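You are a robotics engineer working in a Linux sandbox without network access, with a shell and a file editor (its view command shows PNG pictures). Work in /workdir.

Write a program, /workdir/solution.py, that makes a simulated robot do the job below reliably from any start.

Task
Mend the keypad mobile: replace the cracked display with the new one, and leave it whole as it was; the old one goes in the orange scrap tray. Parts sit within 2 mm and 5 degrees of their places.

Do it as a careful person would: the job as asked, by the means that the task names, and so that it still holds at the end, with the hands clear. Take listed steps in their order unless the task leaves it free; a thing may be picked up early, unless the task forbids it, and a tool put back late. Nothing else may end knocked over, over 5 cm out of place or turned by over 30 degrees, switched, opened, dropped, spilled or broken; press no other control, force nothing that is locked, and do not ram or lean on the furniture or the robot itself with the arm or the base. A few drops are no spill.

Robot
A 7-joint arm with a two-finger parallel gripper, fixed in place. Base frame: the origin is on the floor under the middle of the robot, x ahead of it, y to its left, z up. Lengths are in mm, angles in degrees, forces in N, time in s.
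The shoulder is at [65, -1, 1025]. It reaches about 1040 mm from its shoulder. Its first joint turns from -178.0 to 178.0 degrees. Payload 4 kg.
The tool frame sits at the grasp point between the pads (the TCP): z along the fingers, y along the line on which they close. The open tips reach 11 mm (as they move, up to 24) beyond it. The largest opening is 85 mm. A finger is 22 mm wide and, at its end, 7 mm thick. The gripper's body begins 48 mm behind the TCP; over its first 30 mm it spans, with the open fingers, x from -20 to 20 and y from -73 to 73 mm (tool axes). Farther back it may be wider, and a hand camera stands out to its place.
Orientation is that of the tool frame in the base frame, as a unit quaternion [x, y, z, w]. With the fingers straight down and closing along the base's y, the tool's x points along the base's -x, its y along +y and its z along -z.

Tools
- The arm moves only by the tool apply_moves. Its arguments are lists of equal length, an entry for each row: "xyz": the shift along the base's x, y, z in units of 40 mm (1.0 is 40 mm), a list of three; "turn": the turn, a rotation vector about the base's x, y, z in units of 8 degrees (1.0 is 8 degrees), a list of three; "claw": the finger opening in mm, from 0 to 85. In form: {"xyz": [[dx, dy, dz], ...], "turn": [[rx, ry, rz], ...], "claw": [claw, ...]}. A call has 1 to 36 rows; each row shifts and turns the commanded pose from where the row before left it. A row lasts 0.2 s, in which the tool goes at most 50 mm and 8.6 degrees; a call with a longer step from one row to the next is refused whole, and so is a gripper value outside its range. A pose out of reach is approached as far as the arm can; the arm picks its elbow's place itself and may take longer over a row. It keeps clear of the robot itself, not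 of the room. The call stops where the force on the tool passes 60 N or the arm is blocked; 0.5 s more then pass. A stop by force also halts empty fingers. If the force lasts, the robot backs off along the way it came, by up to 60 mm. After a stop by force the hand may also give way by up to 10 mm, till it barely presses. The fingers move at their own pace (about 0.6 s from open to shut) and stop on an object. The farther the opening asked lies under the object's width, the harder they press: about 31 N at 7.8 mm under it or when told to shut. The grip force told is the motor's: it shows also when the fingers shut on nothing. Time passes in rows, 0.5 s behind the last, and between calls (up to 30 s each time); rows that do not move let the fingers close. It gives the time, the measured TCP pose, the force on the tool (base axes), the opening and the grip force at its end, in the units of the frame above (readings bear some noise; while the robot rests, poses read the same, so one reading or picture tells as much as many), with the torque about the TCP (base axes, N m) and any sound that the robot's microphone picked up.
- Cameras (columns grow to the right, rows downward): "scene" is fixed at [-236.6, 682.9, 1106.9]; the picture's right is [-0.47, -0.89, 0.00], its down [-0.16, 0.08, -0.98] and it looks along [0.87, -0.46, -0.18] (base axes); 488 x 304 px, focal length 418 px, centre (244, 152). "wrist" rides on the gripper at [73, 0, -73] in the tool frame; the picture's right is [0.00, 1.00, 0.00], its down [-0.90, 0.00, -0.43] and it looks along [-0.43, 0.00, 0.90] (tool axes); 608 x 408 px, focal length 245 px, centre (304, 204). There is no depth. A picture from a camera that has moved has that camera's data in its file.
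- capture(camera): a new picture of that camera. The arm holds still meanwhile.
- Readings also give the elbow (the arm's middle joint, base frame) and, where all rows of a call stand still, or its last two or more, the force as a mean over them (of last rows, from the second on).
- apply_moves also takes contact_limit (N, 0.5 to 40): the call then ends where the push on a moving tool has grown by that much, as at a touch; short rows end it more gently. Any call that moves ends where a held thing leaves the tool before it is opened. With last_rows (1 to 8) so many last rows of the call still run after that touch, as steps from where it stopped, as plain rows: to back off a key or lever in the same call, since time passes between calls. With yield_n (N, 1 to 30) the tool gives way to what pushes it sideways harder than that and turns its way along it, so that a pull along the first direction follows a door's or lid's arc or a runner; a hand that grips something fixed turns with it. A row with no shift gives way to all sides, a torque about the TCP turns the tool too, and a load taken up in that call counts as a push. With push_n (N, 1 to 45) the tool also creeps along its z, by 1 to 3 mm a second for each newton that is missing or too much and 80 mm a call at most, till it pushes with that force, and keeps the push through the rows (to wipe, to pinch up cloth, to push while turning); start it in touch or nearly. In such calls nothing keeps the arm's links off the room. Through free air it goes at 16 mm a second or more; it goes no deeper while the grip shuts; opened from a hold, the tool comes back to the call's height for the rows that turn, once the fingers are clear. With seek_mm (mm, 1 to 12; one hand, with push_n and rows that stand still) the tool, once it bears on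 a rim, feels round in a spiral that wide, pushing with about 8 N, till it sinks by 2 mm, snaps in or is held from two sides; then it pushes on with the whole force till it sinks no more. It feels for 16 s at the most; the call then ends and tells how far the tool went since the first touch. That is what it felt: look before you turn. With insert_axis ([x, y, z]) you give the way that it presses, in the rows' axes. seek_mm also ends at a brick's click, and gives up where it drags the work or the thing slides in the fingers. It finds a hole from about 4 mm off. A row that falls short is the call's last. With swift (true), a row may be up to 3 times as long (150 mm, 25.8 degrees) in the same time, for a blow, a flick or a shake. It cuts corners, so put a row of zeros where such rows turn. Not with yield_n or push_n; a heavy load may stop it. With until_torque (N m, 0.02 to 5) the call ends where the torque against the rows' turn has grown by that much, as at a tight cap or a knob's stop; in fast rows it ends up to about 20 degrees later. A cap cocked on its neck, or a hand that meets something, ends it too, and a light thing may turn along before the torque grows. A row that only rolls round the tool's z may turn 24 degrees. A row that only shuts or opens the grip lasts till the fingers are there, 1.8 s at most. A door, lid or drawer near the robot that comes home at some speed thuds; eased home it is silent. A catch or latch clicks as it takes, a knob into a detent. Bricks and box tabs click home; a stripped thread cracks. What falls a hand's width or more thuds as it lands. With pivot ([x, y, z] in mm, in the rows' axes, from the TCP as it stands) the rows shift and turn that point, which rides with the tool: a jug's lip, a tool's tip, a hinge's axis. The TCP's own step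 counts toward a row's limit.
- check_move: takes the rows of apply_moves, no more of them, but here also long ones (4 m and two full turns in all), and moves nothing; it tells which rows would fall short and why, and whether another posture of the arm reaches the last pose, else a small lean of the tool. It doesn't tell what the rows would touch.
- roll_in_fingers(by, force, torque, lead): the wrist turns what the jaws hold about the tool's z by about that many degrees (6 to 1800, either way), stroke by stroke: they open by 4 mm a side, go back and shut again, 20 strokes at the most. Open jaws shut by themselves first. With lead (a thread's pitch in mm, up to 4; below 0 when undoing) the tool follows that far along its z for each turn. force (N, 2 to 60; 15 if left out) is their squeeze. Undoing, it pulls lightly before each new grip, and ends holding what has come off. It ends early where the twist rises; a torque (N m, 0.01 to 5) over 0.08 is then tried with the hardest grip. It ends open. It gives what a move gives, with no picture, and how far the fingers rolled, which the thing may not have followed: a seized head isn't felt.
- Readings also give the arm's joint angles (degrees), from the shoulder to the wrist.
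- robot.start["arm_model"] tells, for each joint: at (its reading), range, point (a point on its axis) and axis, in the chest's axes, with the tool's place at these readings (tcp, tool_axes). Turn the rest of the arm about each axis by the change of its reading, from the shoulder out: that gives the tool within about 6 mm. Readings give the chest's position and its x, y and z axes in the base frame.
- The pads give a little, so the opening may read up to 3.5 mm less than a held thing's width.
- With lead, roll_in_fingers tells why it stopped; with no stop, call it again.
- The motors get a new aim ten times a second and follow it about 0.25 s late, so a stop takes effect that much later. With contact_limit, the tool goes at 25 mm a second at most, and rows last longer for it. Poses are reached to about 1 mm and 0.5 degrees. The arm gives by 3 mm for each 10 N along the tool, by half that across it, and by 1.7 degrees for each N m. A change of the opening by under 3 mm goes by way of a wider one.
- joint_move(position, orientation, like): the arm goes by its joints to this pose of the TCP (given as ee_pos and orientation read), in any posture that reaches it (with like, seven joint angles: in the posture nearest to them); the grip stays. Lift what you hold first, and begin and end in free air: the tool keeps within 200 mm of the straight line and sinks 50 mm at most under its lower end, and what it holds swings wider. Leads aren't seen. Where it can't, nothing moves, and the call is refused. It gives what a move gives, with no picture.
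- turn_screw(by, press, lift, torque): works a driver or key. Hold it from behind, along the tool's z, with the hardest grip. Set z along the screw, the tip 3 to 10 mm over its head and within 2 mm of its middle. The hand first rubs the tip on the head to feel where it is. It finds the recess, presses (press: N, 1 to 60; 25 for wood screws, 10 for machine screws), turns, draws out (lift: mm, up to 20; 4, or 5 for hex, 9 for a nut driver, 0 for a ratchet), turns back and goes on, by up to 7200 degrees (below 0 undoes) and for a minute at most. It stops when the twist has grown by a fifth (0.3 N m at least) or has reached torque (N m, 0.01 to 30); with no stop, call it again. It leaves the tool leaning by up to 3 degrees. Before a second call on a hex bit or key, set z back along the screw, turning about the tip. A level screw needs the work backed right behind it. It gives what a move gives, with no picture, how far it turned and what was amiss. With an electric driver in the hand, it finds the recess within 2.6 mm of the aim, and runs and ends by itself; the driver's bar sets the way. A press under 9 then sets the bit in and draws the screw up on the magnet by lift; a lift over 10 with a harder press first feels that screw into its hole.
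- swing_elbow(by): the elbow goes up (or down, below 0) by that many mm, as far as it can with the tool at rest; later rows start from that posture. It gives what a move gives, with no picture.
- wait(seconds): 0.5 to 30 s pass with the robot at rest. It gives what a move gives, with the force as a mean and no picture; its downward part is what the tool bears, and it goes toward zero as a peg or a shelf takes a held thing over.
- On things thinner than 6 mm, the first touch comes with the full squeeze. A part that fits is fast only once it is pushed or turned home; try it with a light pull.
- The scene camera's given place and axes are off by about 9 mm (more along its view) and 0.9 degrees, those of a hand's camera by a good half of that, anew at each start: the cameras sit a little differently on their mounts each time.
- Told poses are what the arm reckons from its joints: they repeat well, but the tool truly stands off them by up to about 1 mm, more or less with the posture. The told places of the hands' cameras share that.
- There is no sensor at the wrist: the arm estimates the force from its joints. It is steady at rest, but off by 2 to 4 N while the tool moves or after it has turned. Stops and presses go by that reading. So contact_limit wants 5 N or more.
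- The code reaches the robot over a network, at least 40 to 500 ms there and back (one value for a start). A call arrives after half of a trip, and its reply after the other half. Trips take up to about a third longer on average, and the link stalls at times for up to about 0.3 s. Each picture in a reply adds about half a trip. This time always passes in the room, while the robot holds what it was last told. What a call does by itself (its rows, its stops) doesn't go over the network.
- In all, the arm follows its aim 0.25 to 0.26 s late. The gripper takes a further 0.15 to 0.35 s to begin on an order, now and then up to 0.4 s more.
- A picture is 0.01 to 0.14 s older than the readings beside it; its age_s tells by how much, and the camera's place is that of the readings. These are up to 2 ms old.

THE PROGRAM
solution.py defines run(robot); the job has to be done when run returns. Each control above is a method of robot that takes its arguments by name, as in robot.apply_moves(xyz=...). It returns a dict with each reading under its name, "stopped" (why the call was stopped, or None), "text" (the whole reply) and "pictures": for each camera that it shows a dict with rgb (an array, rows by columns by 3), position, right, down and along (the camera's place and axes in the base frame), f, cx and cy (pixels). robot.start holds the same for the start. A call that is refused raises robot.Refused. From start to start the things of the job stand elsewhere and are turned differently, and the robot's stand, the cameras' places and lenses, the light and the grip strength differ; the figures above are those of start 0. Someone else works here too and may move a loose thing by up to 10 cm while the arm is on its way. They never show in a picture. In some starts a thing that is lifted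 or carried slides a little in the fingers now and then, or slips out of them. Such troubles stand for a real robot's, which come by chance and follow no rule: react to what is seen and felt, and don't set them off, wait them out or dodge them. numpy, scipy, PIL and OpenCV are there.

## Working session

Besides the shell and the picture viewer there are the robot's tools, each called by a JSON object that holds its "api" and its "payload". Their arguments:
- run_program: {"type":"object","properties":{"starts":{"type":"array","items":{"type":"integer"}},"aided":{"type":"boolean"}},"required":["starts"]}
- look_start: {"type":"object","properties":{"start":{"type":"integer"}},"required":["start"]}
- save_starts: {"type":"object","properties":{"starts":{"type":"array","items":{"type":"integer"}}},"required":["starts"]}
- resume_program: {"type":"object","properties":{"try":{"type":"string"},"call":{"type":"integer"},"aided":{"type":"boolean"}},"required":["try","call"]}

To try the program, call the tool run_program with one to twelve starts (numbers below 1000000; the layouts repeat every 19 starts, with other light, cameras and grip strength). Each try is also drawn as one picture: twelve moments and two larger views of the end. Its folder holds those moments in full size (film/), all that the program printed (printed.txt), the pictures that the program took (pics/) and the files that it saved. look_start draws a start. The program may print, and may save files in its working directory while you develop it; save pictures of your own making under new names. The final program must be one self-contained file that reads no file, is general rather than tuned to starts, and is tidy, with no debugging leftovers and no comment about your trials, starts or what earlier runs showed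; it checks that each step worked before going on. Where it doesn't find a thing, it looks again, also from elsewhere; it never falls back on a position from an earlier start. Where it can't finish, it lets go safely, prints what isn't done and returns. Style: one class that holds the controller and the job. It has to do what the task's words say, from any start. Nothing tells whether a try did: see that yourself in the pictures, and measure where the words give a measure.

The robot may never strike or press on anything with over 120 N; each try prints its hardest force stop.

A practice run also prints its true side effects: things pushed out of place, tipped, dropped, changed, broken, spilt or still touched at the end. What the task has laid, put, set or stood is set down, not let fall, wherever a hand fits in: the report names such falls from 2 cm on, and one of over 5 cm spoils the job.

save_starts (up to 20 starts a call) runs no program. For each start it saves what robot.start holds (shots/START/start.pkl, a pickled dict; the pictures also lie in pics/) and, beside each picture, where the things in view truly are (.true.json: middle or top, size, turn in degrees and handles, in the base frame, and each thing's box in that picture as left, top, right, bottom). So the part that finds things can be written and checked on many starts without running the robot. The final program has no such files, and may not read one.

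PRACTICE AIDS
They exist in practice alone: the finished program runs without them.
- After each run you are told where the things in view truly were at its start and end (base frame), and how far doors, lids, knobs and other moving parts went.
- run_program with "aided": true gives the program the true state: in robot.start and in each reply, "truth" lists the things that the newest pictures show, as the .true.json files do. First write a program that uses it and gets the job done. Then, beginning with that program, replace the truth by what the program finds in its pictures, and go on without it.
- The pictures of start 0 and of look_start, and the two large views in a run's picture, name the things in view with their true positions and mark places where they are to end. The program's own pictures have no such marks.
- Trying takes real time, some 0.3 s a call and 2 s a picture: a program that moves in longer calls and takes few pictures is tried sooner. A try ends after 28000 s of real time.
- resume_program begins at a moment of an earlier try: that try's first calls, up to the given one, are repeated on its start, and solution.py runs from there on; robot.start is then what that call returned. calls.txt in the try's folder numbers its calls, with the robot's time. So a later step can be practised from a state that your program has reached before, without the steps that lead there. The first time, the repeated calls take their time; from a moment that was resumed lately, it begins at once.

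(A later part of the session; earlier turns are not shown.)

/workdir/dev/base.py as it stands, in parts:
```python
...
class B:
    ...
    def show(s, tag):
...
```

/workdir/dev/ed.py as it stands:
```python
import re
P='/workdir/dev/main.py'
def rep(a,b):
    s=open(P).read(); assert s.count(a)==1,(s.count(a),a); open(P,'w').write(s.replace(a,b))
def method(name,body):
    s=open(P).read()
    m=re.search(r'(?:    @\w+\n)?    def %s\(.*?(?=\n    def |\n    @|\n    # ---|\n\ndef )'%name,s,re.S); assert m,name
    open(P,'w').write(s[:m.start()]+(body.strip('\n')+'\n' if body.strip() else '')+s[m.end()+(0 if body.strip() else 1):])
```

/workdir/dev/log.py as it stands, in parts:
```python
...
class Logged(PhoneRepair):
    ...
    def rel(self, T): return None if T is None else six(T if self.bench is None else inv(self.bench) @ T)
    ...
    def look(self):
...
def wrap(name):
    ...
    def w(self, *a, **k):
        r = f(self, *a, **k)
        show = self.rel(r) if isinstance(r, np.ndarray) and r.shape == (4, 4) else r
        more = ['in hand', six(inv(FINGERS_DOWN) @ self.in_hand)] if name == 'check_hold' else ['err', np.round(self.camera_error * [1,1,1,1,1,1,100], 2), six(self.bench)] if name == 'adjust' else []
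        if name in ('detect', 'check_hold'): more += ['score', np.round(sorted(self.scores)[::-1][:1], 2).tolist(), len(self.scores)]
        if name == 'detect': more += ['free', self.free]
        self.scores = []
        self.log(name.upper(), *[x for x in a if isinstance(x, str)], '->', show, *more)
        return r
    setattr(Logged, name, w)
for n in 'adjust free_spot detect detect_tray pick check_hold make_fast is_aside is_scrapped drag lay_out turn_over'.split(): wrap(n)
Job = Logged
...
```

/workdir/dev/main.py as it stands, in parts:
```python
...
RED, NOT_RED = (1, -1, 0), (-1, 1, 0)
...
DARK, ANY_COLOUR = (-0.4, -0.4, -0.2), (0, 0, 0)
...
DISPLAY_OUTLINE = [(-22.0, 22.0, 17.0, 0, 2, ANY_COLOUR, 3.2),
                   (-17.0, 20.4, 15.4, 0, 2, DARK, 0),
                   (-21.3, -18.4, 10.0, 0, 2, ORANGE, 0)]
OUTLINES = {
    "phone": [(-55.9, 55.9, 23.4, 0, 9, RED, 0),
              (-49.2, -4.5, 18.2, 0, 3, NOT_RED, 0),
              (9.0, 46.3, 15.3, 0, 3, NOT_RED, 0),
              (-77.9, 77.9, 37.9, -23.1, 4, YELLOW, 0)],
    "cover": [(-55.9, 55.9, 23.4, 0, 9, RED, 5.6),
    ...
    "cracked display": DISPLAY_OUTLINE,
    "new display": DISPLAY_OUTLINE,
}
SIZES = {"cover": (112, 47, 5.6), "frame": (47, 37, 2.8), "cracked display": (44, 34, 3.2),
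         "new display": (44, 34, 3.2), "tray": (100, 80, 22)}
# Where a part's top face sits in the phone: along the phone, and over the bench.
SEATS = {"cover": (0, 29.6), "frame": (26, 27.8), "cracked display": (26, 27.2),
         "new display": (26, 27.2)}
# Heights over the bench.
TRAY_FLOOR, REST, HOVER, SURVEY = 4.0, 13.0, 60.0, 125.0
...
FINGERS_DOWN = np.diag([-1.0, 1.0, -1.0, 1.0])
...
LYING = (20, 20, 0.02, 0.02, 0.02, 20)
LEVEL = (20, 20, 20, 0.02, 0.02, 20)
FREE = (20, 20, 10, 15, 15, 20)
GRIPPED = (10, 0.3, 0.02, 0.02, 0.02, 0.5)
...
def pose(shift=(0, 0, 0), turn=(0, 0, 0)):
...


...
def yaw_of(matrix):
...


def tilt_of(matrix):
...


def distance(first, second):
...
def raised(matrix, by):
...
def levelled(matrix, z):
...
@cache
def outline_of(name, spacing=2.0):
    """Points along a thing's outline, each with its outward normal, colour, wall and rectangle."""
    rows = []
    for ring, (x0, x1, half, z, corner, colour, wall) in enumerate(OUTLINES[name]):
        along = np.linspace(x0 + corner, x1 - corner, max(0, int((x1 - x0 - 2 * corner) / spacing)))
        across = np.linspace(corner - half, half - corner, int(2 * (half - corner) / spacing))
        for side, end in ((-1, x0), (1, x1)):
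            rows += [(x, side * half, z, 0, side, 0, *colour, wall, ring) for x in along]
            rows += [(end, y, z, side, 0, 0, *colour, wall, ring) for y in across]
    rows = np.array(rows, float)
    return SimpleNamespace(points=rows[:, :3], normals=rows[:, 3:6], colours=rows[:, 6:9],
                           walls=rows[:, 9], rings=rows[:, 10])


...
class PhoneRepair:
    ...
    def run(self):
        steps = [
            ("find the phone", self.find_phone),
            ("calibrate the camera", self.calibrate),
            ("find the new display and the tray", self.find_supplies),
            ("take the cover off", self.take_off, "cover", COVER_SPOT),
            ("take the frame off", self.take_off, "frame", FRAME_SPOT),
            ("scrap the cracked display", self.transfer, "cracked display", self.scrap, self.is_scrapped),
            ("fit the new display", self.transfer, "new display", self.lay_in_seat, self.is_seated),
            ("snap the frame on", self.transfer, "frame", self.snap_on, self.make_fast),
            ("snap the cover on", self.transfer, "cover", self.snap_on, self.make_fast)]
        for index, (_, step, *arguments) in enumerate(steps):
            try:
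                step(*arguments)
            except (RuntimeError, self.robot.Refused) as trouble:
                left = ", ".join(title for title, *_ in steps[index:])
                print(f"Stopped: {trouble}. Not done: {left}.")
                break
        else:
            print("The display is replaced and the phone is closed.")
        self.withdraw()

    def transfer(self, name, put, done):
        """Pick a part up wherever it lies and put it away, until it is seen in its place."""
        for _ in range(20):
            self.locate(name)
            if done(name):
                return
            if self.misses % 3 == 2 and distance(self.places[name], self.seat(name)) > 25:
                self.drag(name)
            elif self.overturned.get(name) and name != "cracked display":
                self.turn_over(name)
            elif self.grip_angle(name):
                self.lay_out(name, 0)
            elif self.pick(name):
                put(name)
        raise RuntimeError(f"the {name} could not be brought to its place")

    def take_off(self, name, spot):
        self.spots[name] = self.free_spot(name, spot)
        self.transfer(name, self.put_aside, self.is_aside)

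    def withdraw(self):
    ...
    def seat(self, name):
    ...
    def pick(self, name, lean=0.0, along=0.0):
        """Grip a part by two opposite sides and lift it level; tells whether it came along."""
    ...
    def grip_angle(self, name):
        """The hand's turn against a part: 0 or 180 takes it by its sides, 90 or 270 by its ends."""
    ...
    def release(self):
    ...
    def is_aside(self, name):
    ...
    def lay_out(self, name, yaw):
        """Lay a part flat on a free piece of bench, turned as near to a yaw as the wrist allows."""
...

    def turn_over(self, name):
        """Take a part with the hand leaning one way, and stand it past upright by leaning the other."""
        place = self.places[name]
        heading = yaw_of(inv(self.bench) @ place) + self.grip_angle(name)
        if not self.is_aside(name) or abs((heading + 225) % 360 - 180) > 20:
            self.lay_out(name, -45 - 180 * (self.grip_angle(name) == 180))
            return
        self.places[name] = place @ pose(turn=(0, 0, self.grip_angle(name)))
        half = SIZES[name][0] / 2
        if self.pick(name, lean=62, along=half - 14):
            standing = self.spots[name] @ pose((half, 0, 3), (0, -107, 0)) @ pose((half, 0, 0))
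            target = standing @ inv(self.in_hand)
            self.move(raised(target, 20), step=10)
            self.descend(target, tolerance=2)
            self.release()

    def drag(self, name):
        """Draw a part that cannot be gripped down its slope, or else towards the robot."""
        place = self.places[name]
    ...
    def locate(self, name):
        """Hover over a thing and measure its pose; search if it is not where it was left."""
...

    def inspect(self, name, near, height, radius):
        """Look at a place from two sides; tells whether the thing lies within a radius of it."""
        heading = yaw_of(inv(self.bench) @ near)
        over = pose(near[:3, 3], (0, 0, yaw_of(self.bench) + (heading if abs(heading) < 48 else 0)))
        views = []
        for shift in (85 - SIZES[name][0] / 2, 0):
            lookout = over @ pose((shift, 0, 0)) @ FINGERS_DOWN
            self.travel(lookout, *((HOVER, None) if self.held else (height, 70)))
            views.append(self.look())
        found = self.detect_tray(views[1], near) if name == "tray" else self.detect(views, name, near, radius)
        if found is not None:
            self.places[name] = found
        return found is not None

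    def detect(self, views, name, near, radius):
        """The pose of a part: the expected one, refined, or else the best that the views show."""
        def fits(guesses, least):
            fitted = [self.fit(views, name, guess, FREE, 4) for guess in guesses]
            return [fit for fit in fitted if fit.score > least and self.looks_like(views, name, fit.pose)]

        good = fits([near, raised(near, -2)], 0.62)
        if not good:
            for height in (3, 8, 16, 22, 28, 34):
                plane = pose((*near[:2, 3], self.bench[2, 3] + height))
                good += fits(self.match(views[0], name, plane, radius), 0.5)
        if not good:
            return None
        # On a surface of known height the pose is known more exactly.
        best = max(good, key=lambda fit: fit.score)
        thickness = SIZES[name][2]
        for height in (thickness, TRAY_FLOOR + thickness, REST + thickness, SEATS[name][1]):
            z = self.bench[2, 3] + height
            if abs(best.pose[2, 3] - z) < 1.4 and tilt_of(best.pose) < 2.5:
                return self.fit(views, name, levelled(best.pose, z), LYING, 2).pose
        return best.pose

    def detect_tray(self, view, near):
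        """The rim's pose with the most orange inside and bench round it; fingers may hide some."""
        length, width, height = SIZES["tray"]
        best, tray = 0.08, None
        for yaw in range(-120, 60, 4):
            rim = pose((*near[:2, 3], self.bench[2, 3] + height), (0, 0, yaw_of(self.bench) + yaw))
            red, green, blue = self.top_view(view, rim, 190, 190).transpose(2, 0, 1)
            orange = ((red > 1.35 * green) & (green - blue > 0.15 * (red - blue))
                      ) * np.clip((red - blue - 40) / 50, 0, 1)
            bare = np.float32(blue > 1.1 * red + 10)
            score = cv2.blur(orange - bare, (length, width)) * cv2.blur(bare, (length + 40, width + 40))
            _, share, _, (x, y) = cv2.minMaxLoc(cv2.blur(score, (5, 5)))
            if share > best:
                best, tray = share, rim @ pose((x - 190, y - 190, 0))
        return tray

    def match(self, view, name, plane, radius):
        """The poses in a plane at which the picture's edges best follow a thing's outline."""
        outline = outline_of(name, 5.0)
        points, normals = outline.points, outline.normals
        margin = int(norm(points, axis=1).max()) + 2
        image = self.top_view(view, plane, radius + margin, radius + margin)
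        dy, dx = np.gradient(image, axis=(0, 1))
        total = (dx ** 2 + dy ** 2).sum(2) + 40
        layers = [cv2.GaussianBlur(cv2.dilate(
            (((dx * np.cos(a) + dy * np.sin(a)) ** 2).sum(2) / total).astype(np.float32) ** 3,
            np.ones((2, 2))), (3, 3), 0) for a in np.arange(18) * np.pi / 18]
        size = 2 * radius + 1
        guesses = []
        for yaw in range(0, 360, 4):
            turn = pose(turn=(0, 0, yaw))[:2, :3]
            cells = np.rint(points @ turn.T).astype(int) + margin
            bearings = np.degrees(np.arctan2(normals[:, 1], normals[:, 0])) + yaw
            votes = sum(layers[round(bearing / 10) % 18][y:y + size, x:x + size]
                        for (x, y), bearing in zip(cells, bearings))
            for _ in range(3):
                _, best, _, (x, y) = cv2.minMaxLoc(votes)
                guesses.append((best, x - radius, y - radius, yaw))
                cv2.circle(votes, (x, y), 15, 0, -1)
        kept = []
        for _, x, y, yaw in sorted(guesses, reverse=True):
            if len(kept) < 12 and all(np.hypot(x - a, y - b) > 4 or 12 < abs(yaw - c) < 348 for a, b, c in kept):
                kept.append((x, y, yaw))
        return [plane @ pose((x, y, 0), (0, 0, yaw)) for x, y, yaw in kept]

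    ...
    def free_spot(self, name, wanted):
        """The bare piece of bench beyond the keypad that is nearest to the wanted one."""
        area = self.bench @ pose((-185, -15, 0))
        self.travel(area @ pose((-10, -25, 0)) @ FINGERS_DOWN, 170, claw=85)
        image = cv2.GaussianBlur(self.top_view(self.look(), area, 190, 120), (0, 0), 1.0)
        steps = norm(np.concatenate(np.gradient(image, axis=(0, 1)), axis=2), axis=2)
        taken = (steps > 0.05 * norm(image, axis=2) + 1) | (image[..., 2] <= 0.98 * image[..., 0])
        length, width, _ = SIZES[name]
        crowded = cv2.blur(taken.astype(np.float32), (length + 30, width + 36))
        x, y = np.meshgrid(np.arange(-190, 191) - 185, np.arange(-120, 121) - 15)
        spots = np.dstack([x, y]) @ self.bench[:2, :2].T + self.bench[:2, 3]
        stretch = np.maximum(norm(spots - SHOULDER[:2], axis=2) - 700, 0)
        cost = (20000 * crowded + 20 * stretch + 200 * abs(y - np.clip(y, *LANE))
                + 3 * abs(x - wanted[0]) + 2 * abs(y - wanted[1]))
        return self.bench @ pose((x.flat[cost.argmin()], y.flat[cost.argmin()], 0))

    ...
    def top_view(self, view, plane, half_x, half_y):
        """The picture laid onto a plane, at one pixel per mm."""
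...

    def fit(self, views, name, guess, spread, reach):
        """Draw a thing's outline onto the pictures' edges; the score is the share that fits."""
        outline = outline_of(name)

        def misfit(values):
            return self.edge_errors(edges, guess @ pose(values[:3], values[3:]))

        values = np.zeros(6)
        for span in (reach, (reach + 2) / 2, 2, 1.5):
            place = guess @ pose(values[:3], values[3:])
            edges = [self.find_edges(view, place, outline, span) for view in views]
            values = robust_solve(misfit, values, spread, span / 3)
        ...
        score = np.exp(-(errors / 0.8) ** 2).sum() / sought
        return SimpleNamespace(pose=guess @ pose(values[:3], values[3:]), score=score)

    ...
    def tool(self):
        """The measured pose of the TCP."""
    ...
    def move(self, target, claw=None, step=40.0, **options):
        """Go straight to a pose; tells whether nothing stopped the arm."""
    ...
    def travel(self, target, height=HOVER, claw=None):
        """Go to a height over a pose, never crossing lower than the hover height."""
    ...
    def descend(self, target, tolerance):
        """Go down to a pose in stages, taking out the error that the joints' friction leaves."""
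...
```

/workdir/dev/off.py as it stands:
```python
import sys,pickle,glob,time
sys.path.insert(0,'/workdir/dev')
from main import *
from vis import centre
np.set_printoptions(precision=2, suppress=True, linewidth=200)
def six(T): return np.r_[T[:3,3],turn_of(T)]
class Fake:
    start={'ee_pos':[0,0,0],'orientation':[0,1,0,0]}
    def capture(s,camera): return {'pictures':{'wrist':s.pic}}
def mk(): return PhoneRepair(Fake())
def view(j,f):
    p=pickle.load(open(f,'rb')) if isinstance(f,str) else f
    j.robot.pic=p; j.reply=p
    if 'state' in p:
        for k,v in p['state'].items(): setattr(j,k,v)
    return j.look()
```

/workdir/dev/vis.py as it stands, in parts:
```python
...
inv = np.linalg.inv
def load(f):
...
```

```bash
cd /workdir && python3 dev/mont.py /tmp/m.png 3 1.5 170,0,450,280 runs/015_start6/p_081* runs/015_start6/p_083* runs/015_start2/p_080* runs/015_start2/p_082* runs/015_start9/p_116* runs/015_start9/p_118*
```

```text
(no output)
```

View /tmp/m.png

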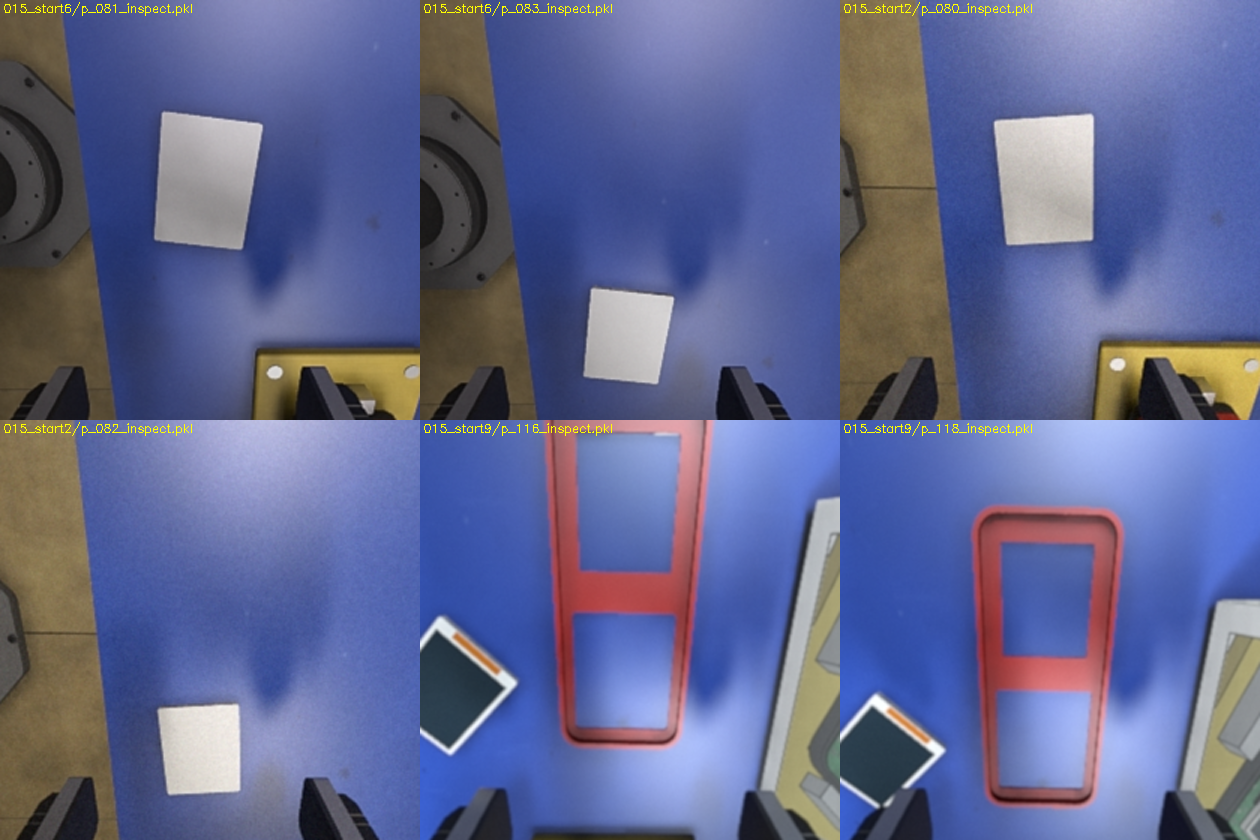

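```bash
cd /workdir/dev && python3 - <<'E'
from ed import *
rep('''    "new display": DISPLAY_OUTLINE,
''','''    "new display": DISPLAY_OUTLINE,
    "cover's back": [(-55.9, 55.9, 23.4, 0, 9, RED, 5.6),
                     (-49.2, -4.5, 18.2, -4.1, 3, NOT_RED, -1.5),
                     (9.0, 46.3, 15.3, -4.1, 3, NOT_RED, -1.5)],
    "frame's back": [(-23.5, 23.5, 18.5, 0, 2, ANY_COLOUR, 2.8),
                     (-17.4, 20.8, 15.8, -2.4, 2, ANY_COLOUR, 0)],
    "display's back": DISPLAY_OUTLINE[:1],
''')
rep('FREE = (20, 20, 10, 15, 15, 20)','FREE = (20, 20, 10, 25, 25, 20)')
method('inspect','''
    def inspect(self, name, near, height, radius):
        """Look at a place from two sides; tells whether the thing lies within a radius of it."""
        heading = yaw_of(inv(self.bench) @ near)
        over = pose(near[:3, 3], (0, 0, yaw_of(self.bench) + (heading if abs(heading) < 48 else 0)))
        views = []
        for shift in (85 - SIZES[name][0] / 2, 0):
            lookout = over @ pose((shift, 0, 0)) @ FINGERS_DOWN
            self.travel(lookout, *((HOVER, None) if self.held else (height, 70)))
            views.append(self.look())
        found = self.detect_tray(views[1], near) if name == "tray" else self.detect(views, name, near, radius)
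        if found:
            self.places[name], self.overturned[name] = found.pose, found.shape != name
        return bool(found)
''')
method('detect','''
    def detect(self, views, name, near, radius):
        """A part's fit at its expected pose if that is convincing, else the best that the views show."""
        def best_of(fits):
            fits = [fit for fit in fits if fit.score > 0.52 and self.looks_like(views, name, fit)]
            return max(fits, key=lambda fit: fit.score, default=None)

        best = best_of([self.fit(views, name, raised(near, by), FREE, 4) for by in (0, -2)])
        if not best or best.score < 0.8 and distance(best.pose, self.seat(name)) > 2:
            fits = [best] if best else []
            for shape in (name, name.split()[-1] + "'s back"):
                fits += self.candidates(views, shape, near, radius)
            best = best_of(fits)
        # On a surface of known height the pose is known more exactly.
        thickness = SIZES[name][2]
        for height in (thickness, TRAY_FLOOR + thickness, REST + thickness, SEATS[name][1]):
            z = self.bench[2, 3] + height
            if best and abs(best.pose[2, 3] - z) < 1.4 and tilt_of(best.pose) < 2.5:
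                return self.fit(views, best.shape, levelled(best.pose, z), LYING, 2)
        return best

    def candidates(self, views, shape, near, radius):
        """Fits of a shape wherever the views suggest it, at any height and slope."""
        fits = []
        for height in (3, 8, 16, 22, 28, 34):
            plane = pose((*near[:2, 3], self.bench[2, 3] + height))
            for guess in self.match(views[0], shape, plane, radius):
                sloping = self.fit(views[:1], shape, guess, FREE, 8).pose
                fits += [self.fit(views, shape, guess, FREE, 4), self.fit(views, shape, sloping, FREE, 6)]
        kept = []
        for fit in sorted(fits, key=lambda fit: -fit.score):
            if all(norm((fit.pose - other.pose) @ (20, 0, 0, 1)) > 6 for other in kept):
                kept.append(fit)
        return [self.polish(views, fit) for fit in kept[:6]]

    def polish(self, views, fit):
        """Fit anew from poses nearby, for as long as that helps."""
        nudges = np.r_[np.eye(6), -np.eye(6)] * (1.5, 1.5, 2.5, 7, 7, 3)
        while True:
            best = max((self.fit(views, fit.shape, fit.pose @ pose(nudge[:3], nudge[3:]), FREE, 4)
                        for nudge in nudges), key=lambda fit: fit.score)
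            if best.score < fit.score + 0.02:
                return fit
            fit = best
''')
method('looks_like','''
    def looks_like(self, views, name, fit):
        """Tell the frame and the two displays apart, by the orange flex and by the cracks."""
        if name == "cover":
            return True
        strips = [np.concatenate([self.top_view(view, fit.pose @ pose((x, 0, 0)), 2, 8) for view in views])
                  for x in (-20, 20)]
        has_flex = [(strip[..., 0] > 1.5 * strip[..., 2] + 10).any(1).mean() > 0.3 for strip in strips]
        if name == "frame":
            return not any(has_flex)
        face = self.top_view(views[0], fit.pose @ pose((1.7, 0, 0)), 15, 12)
        if fit.shape != name:
            other = self.places["new display" if name == "cracked display" else "cracked display"]
            return face.min() > max(80, 0.55 * face.max()) and distance(fit.pose, other) > 15
        lines = cv2.morphologyEx(face.mean(2), cv2.MORPH_TOPHAT, np.ones((5, 5)))
        cracked = np.percentile(lines, 85) > 0.08 * np.median(strips[0][..., 0])
        return has_flex[0] and cracked == (name == "cracked display")
''')
rep('''    def fit(self, views, name, guess, spread, reach):
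        """Draw a thing's outline onto the pictures' edges; the score is the share that fits."""
        outline = outline_of(name)''','''    def fit(self, views, shape, guess, spread, reach):
        """Draw a shape's outline onto the pictures' edges; the score is the share that fits."""
        outline = outline_of(shape)''')
rep('return SimpleNamespace(pose=guess @','return SimpleNamespace(shape=shape, pose=guess @')
rep('''    def match(self, view, name, plane, radius):
        """The poses in a plane at which the picture's edges best follow a thing's outline."""
        outline = outline_of(name, 5.0)''','''    def match(self, view, shape, plane, radius):
        """The poses in a plane at which the picture's edges best follow a shape's outline."""
        outline = outline_of(shape, 5.0)''')
rep('''best, tray = share, rim @ pose((x - 190, y - 190, 0))''','''best, tray = share, SimpleNamespace(shape="tray", pose=rim @ pose((x - 190, y - 190, 0)))''')
rep('def outline_of(name, spacing','def outline_of(shape, spacing'); rep('enumerate(OUTLINES[name])','enumerate(OUTLINES[shape])'); rep("Points along a thing's","Points along a shape's")
rep('(length + 30, width + 36))','(length + 30, max(length, width + 36)))')
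method('turn_over','''
    def turn_over(self, name):
        """Take a part with the hand leaning one way, and stand it past upright by leaning the other."""
        place = self.places[name]
        heading = yaw_of(inv(self.bench) @ place @ pose(turn=(0, 0, self.grip_angle(name))))
        if not self.is_aside(name) or abs(heading + 28) > 6:
            self.lay_out(name, -28 - 180 * (self.grip_angle(name) == 180))
            return
        self.places[name] = place @ pose(turn=(0, 0, self.grip_angle(name)))
        half, ground = SIZES[name][0] / 2, self.spots[name] @ pose(turn=(0, 0, 25))
        if self.pick(name, lean=62, along=half - 14):
            standing = ground @ pose((half, 0, 3), (0, -107, 0)) @ pose((half, 0, 0))
            target = standing @ inv(self.in_hand)
            self.move(raised(target, 20), step=10)
            self.descend(target, tolerance=2)
            self.release()
            self.places[name] = raised(ground, SIZES[name][2])
''')
s=open('log.py').read()
s=s.replace("show = self.rel(r) if","show = (self.rel(r.pose), r.shape, round(float(getattr(r,'score',0)),2)) if isinstance(r, SimpleNamespace) else self.rel(r) if")
open('log.py','w').write(s)
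E
cat > t6.py <<'E'
# thorough detection without prior, against the truth
from off import *
import random
j=mk()
TN={'red front cover': 'cover', 'steel screen frame': 'frame', 'cracked display': 'cracked display', 'new display': 'new display'}
frac=float(sys.argv[1]); random.seed(1); n=bad=0; t0=time.time()
for r in sys.argv[2:]:
    fs=sorted(glob.glob(r+'/p_*inspect.pkl'))
    for a,b in zip(fs[::2],fs[1::2]):
        pa=pickle.load(open(a,'rb')); p=pickle.load(open(b,'rb')); vs=[view(j,pa),view(j,p)]
        if j.held or not p['truth']: continue
        high=j.tool[2,3]>900
        tr={t['name']:t for t in pa['truth']+p['truth']}.values()
        ts=[t for t in tr if t['name'] in TN and norm(np.array(t['centre'][:2])-j.tool[:2,3])<(70 if high else 22)]
        if not ts: continue
        t=max(ts,key=lambda t:(t['tilt']>3,t['foot_top_z'][1])); name=TN[t['name']]
        if t['tilt']<3 and random.random()>frac: continue
        near=levelled(j.tool@FINGERS_DOWN,810)@pose(turn=(0,0,77))
        j.places['new display']=j.places['cracked display']=pose()
        f=j.detect(vs,name,near,125 if high else 30); n+=1
        tag=f"{b[8:-12]} {name} {'HI' if high else 'lo'} tilt {t['tilt']} foot {t['foot_top_z'][0]-800}"
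        if f is None: print(tag,'NONE'); bad+=1; continue
        c=(f.pose@pose((0,0,-SIZES[name][2]/2)))[:3,3]-t['centre']; dy=(yaw_of(f.pose)-t['yaw']+180)%360-180
        if f.shape=="display's back": dy=(dy+90)%180-90
        tl=tilt_of(f.pose) if f.shape==name else 180-tilt_of(f.pose)
        wrong=norm(c)>(4 if high else 2) or abs(dy)>4 or abs(tl-t['tilt'])>(10 if high else 4)
        bad+=wrong
        if wrong or t['tilt']>3: print(tag,'WRONG' if wrong else 'ok',f.shape,c.round(1),round(dy),round(tl),round(f.score,2))
print(n,'cases',bad,'bad',(time.time()-t0)/n)
E
(python3 t6.py 0.25 ../runs/013_start{13,14,19,11} > /tmp/a.txt &  python3 t6.py 0.25 ../runs/014* ../runs/015* > /tmp/b.txt; wait); cat /tmp/a.txt /tmp/b.txt
```

```text
013_start13/p_028 new display HI tilt 0 foot 13.0 NONE
013_start13/p_117 cracked display lo tilt 23 foot 0.0 ok cracked display [0.3 0.9 1.1] 0 23 0.87
013_start13/p_121 cracked display lo tilt 23 foot 0.0 ok cracked display [0.1 0.8 1.3] 0 23 0.85
013_start13/p_125 cracked display HI tilt 23 foot 0.0 ok cracked display [0.3 0.6 0.7] 0 23 0.9
013_start14/p_192 frame lo tilt 4 foot 25.0 WRONG frame's back [-0.8  0.2  1.9] 0 178 0.61
013_start14/p_203 frame lo tilt 1 foot 27.0 WRONG frame's back [-0.2 -0.3  0.4] 1 178 0.65
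013_start14/p_233 frame lo tilt 0 foot 25.0 WRONG frame's back [ 0.1  0.3 -0.7] 1 180 0.6
013_start14/p_265 frame lo tilt 0 foot 25.0 WRONG frame [-1.   1.7 -0.7] 1 0 0.8
013_start14/p_281 frame lo tilt 0 foot 25.0 WRONG frame [-1.3  1.4 -0.7] 1 0 0.79
013_start14/p_289 frame lo tilt 0 foot 25.0 WRONG frame [-1.2  1.5 -0.7] 1 0 0.78
013_start19/p_210 cover lo tilt 0 foot 25.0 WRONG cover [-0.8 -0.1 -1.8] 0 0 0.89
22 cases 8 bad 7.288135615262118
014_start2/p_147 frame lo tilt 180 foot 0.0 ok frame's back [-0.6  0.2  0.5] 1 180 0.95
014_start6/p_153 frame lo tilt 180 foot 0.0 ok frame's back [ 1.  -0.4  0.3] 0 180 0.91
014_start9/p_148 frame lo tilt 180 foot 0.0 WRONG frame's back [0.  0.6 2.3] 1 180 0.83
015_start2/p_082 new display lo tilt 180 foot 0.0 ok display's back [0.1 0.2 1.3] 0 177 0.9
015_start2/p_086 new display HI tilt 180 foot 0.0 ok display's back [0.2 0.3 2.4] 0 177 0.97
015_start6/p_083 new display lo tilt 180 foot 0.0 ok display's back [ 0.3  0.2 -0.3] 0 180 0.87
015_start6/p_087 new display HI tilt 180 foot 0.0 ok display's back [-0.   0.3  1.3] 0 177 0.91
015_start9/p_122 cover HI tilt 180 foot 0.0 ok cover's back [0.3 0.6 0.4] 0 180 0.89
24 cases 1 bad 7.62324595451355
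```

```bash
cd /workdir && python3 dev/mont.py /tmp/m.png 4 1.6 210,20,410,300 runs/013_start13/p_026* runs/013_start13/p_028* runs/013_start14/p_231* runs/013_start14/p_233* runs/013_start14/p_263* runs/013_start14/p_265* runs/013_start14/p_201* runs/013_start14/p_203*; grep -E "TRUE (frame|new)|DETECT frame" runs/013_start14/log.txt | sed -E 's/ +/ /g' | cut -c1-150 | sed -n 1,30p
```

```text
26 34.9 TRUE new [171.6 -15.2 15.1] yaw -10.0 tilt 0 [813.0, 816.0]
38 47.9 TRUE frame [26.8 -1.2 27.1] yaw 0.0 tilt 0 [825.0, 828.0]
68 80.4 DETECT frame -> [26.3 -0.6 27.8 0.0 -0.0 -0.0] score [0.78] 3 free [26.3 -0.6 28.4 0.2 -1.0 -0.1]
80 93.1 TRUE frame [26.8 -1.2 40.1] yaw 0.0 tilt 0 [838.0, 841.0]
82 95.5 TRUE frame [-97.9 -65.2 40.1] yaw 0.0 tilt 1 [838.0, 842.0]
91 107.2 TRUE frame [-97.8 -63.8 1.1] yaw 0.0 tilt 0 [800.0, 803.0]
93 108.5 DETECT frame -> [-97.9 -64.4 2.8 -0.0 -0.0 0.4] score [0.91] 3 free [-98.0 -64.4 3.2 -0.1 -0.4 0.4]
137 154.4 TRUE new [171.5 -16.6 39.1] yaw -9.0 tilt 1 [837.0, 841.0]
139 157.1 TRUE new [25.4 -1.2 39.1] yaw 0.0 tilt 1 [837.0, 842.0]
156 173.3 TRUE new [26.1 -0.5 26.1] yaw 0.0 tilt 0 [824.0, 827.0]
162 178.4 DETECT frame -> [-98.0 -65.0 2.8 -0.0 -0.0 0.3] score [0.75] 3 free [-98.3 -65.0 3.6 -0.2 -0.4 0.3]
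171 190.7 TRUE frame [-97.2 -66.0 38.1] yaw 0.0 tilt 0 [837.0, 840.0]
173 193.2 TRUE frame [26.1 -1.9 38.1] yaw 0.0 tilt 1 [836.0, 839.0]
190 220.0 TRUE frame [26.1 2.4 28.1] yaw 0.0 tilt 4 [825.0, 830.0]
192 221.3 DETECT frame -> [25.3 2.0 29.3 -3.4 -0.5 -0.2] score [0.61] 74 free [25.3 2.0 29.3 -3.3 -0.5 -0.2]
201 232.6 TRUE frame [25.4 1.7 29.1] yaw 0.0 tilt 1 [827.0, 830.0]
203 233.9 DETECT frame -> [25.3 1.4 30.3 0.5 -2.4 0.0] score [0.62] 74 free [25.3 1.4 30.3 0.5 -2.4 0.0]
214 245.4 TRUE new [26.8 -1.2 26.1] yaw 0.0 tilt 0 [824.0, 827.0]
214 245.4 TRUE frame [25.4 0.3 40.1] yaw 1.0 tilt 1 [838.0, 841.0]
216 246.7 TRUE frame [25.4 -1.2 39.1] yaw 0.0 tilt 2 [837.0, 842.0]
231 261.5 TRUE new [26.1 -0.5 26.1] yaw 0.0 tilt 0 [824.0, 827.0]
231 261.5 TRUE frame [26.8 -1.2 27.1] yaw -1.0 tilt 0 [825.0, 828.0]
233 262.8 DETECT frame -> [ 29.7 -0.9 27.8 -0.0 0.0 179.5] score [0.63] 75 free [ 29.8 -0.9 26.7 2.4 0.9 179.5]
241 274.1 DETECT frame -> [ 31.2 -0.9 27.8 0.0 -0.0 179.6] score [0.67] 3 free [ 31.9 -1.5 29.2 0.8 1.0 179.7]
249 280.8 DETECT frame -> [ 31.0 -0.9 27.8 0.0 -0.0 179.5] score [0.66] 3 free [ 31.8 -1.5 29.2 0.7 1.1 179.7]
257 287.5 DETECT frame -> [ 32.0 -1.6 29.4 0.3 1.5 179.6] score [0.7] 2 free [ 32.0 -1.6 29.4 0.3 1.5 179.6]
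265 294.3 DETECT frame -> [ 31.4 -0.7 27.8 0.0 -0.0 179.4] score [0.68] 3 free [ 32.0 -1.2 28.9 0.6 1.2 179.6]
273 300.9 DETECT frame -> [ 31.4 -1.1 27.8 0.0 -0.0 179.4] score [0.67] 3 free [ 32.0 -1.7 29.0 0.5 1.2 179.6]
281 307.6 DETECT frame -> [ 31.4 -1.1 27.8 0.0 -0.0 179.4] score [0.65] 3 free [ 31.9 -1.6 29.0 1.0 1.1 179.7]
289 314.2 DETECT frame -> [ 31.4 -1.0 27.8 0.0 -0.0 179.5] score [0.67] 3 free [ 32.0 -1.6 29.1 0.8 1.6 179.7]
```

View /tmp/m.png

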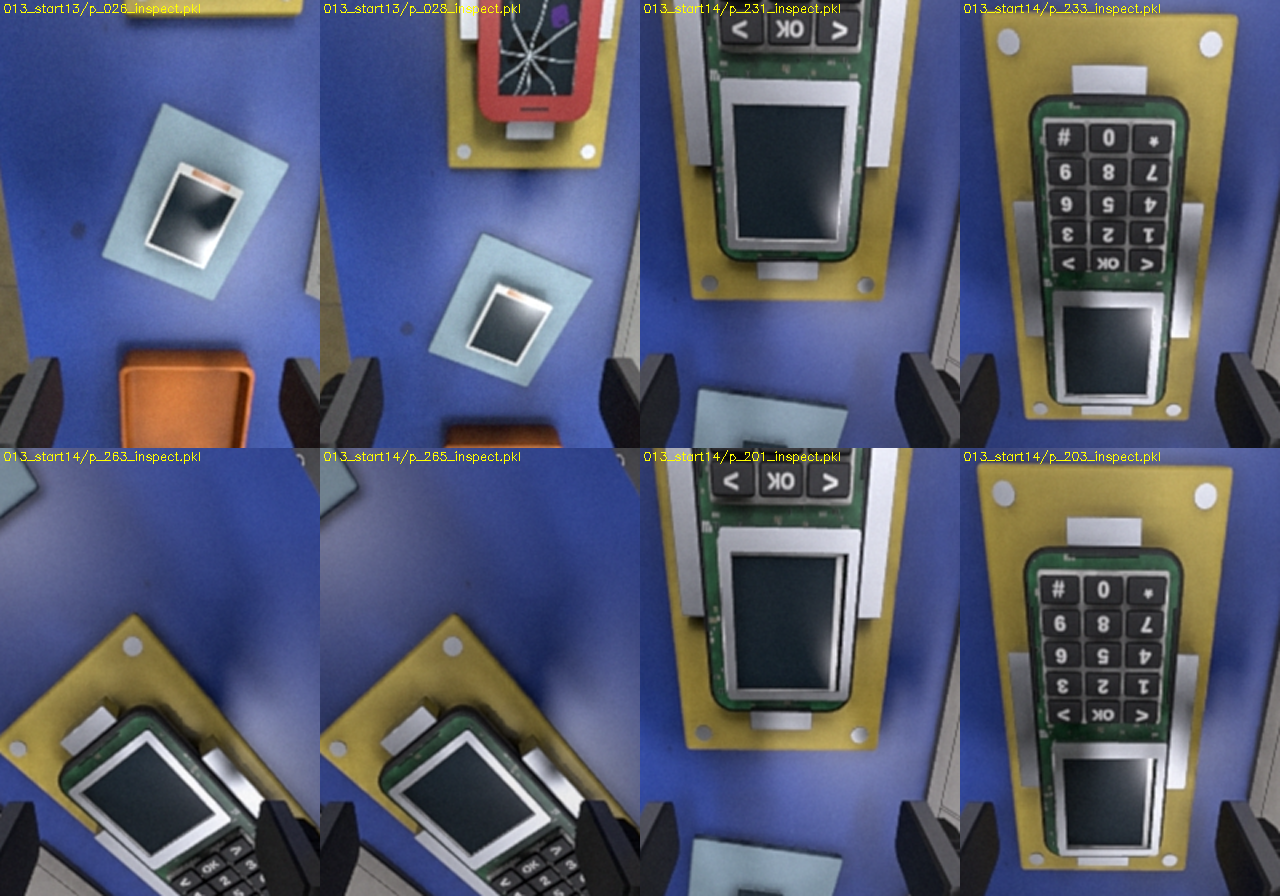

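```bash
cd /workdir/dev && cat > t7.py <<'E'
from off import *
j=mk()
TN={'steel screen frame': 'frame', 'cracked display': 'cracked display', 'new display': 'new display','red front cover':'cover'}
data=[]
for r in sorted(glob.glob('../runs/01[3-9]*')+glob.glob('../runs/0[2-9]*')):
    fs=sorted(glob.glob(r+'/p_*inspect.pkl'))
    for a,b in zip(fs[::2],fs[1::2]):
        p=pickle.load(open(b,'rb')); vs=[view(j,a),view(j,p)]
        if j.held or not p['truth']: continue
        high=j.tool[2,3]>900
        ts=[t for t in p['truth'] if t['name'] in TN and norm(np.array(t['centre'][:2])-j.tool[:2,3])<(70 if high else 22)]
        if not ts: continue
        t=max(ts,key=lambda t:t['foot_top_z'][1]); n=TN[t['name']]
        if t['tilt']>0 or n=='cover': continue
        foot=t['foot_top_z'][0]-800
        top=SEATS[n][1] if foot in(24,25) else foot+SIZES[n][2]
        T=pose((*t['centre'][:2],j.bench[2,3]+top),(0,0,t['yaw']))
        f=j.fit(vs,n,T,FREE,4)
        data.append((b[8:-12],n,high,f.score,[j.top_view(v,f.pose,26,20) for v in vs]))
pickle.dump(data,open('/tmp/faces.pkl','wb')); print(len(data))
E
python3 t7.py; cat > t8.py <<'E'
from off import *
D=pickle.load(open('/tmp/faces.pkl','rb'))
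R={}
for tag,n,high,sc,ims in D:
    fl=[]
    for x in (-20,20):
        s=np.concatenate([im[12:29,26+x-2:26+x+3] for im in ims])
        fl.append(np.percentile(((s[...,0]-s[...,1])/(s[...,0]+30)).max(1),70))
    cr=[]
    for im in ims:
        face=im[8:33,13:43].mean(2)
        lines=cv2.morphologyEx(face,cv2.MORPH_TOPHAT,np.ones((5,5)))[2:-2,2:-2]
        cr.append(np.percentile(lines,85)/np.median(im[12:29,4:9,0]))
    R.setdefault((n,high),[]).append((*fl,*cr,min(cr),sc))
for k,v in sorted(R.items()):
    v=np.array(v); print(k,len(v),'\n  min',v.min(0),'\n  med',np.median(v,0),'\n  max',v.max(0))
E
python3 t8.py
```

```text
130
('cracked display', np.False_) 21 
  min [ 0.32 -0.02  0.04  0.25  0.04  0.63] 
  med [0.38 0.14 0.4  0.35 0.34 0.83] 
  max [0.41 0.22 0.48 0.45 0.42 0.91]
('frame', np.False_) 56 
  min [-0.03 -0.05  0.    0.    0.    0.56] 
  med [-0.   -0.    0.01  0.01  0.01  0.78] 
  max [0.04 0.04 0.41 0.44 0.39 0.95]
('frame', np.True_) 1 
  min [-0.02 -0.03  0.01  0.01  0.01  0.86] 
  med [-0.02 -0.03  0.01  0.01  0.01  0.86] 
  max [-0.02 -0.03  0.01  0.01  0.01  0.86]
('new display', np.False_) 34 
  min [ 0.32 -0.04  0.    0.    0.    0.66] 
  med [0.38 0.01 0.01 0.   0.   0.81] 
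  max [0.41 0.04 0.02 0.02 0.01 0.93]
('new display', np.True_) 18 
  min [ 0.13 -0.05  0.    0.    0.    0.65] 
  med [ 0.33 -0.01  0.01  0.    0.    0.8 ] 
  max [0.38 0.02 0.01 0.01 0.01 0.96]
```

```bash
cd /workdir/dev && sed -i 's|((s\[...,0\]-s\[...,1\])/(s\[...,0\]+30))|(np.minimum(s[...,0]-s[...,1],3*(s[...,1]-s[...,2]))/(s[...,0]+30))|' t8.py && python3 t8.py | grep -v med && python3 - <<'E'
from ed import *
method('looks_like','''
    def looks_like(self, views, name, fit):
        """Tell the frame and the two displays apart, by the orange flex and by the cracks."""
        if fit.shape != name and fit.score < 0.75:
            return False
        faces = [self.top_view(view, fit.pose @ pose((1.7, 0, 0)), 15, 12) for view in views]
        if fit.shape == "display's back":
            other = self.places["new display" if name == "cracked display" else "cracked display"]
            return faces[0].min() > max(70, 0.5 * faces[0].max()) and distance(fit.pose, other) > 15
        if "display" not in name:
            return name == "cover" or max(self.flex(views, fit.pose, end) for end in (-20, 20)) < 0.25
        lines = [cv2.morphologyEx(face.mean(2), cv2.MORPH_TOPHAT, np.ones((5, 5))) for face in faces]
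        cracked = max(np.percentile(bright[2:-2, 2:-2], 85) for bright in lines) > 15
        return self.flex(views, fit.pose, -20) > 0.06 and cracked == (name == "cracked display")

    def flex(self, views, place, along):
        """How orange a strip across a part is."""
        strip = np.concatenate([self.top_view(view, place @ pose((along, 0, 0)), 2, 8) for view in views])
        red, green, blue = strip.transpose(2, 0, 1)
        return np.percentile((np.minimum(red - green, 3 * (green - blue)) / (red + 30)).max(1), 70)
''')
method('transfer','''
    def transfer(self, name, put, done):
        """Pick a part up wherever it lies and put it away, until it is seen in its place."""
        attempts = 0
        for _ in range(24):
            self.locate(name)
            if done(name):
                return
            if self.misses % 3 == 2 and distance(self.places[name], self.seat(name)) > 25:
                self.drag(name)
            elif self.overturned[name] and name != "cracked display":
                self.turn_over(name)
            elif self.grip_angle(name) or attempts == 3:
                attempts = 0
                self.lay_out(name, 0)
            elif self.pick(name):
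                attempts += 1
                put(name)
        raise RuntimeError(f"the {name} could not be brought to its place")
''')
E
cd .. && cat dev/main.py dev/log.py > solution.py
```

```text
('cracked display', np.False_) 21 
  min [ 0.32 -0.02  0.04  0.25  0.04  0.63] 
  max [0.41 0.22 0.48 0.45 0.42 0.91]
('frame', np.False_) 56 
  min [-0.13 -0.19  0.    0.    0.    0.56] 
  max [0.04 0.04 0.41 0.44 0.39 0.95]
('frame', np.True_) 1 
  min [-0.07 -0.2   0.01  0.01  0.01  0.86] 
  max [-0.07 -0.2   0.01  0.01  0.01  0.86]
('new display', np.False_) 34 
  min [ 0.32 -0.1   0.    0.    0.    0.66] 
  max [0.41 0.04 0.02 0.02 0.01 0.93]
('new display', np.True_) 18 
  min [ 0.13 -0.14  0.    0.    0.    0.65] 
  max [0.38 0.02 0.01 0.01 0.01 0.96]
```

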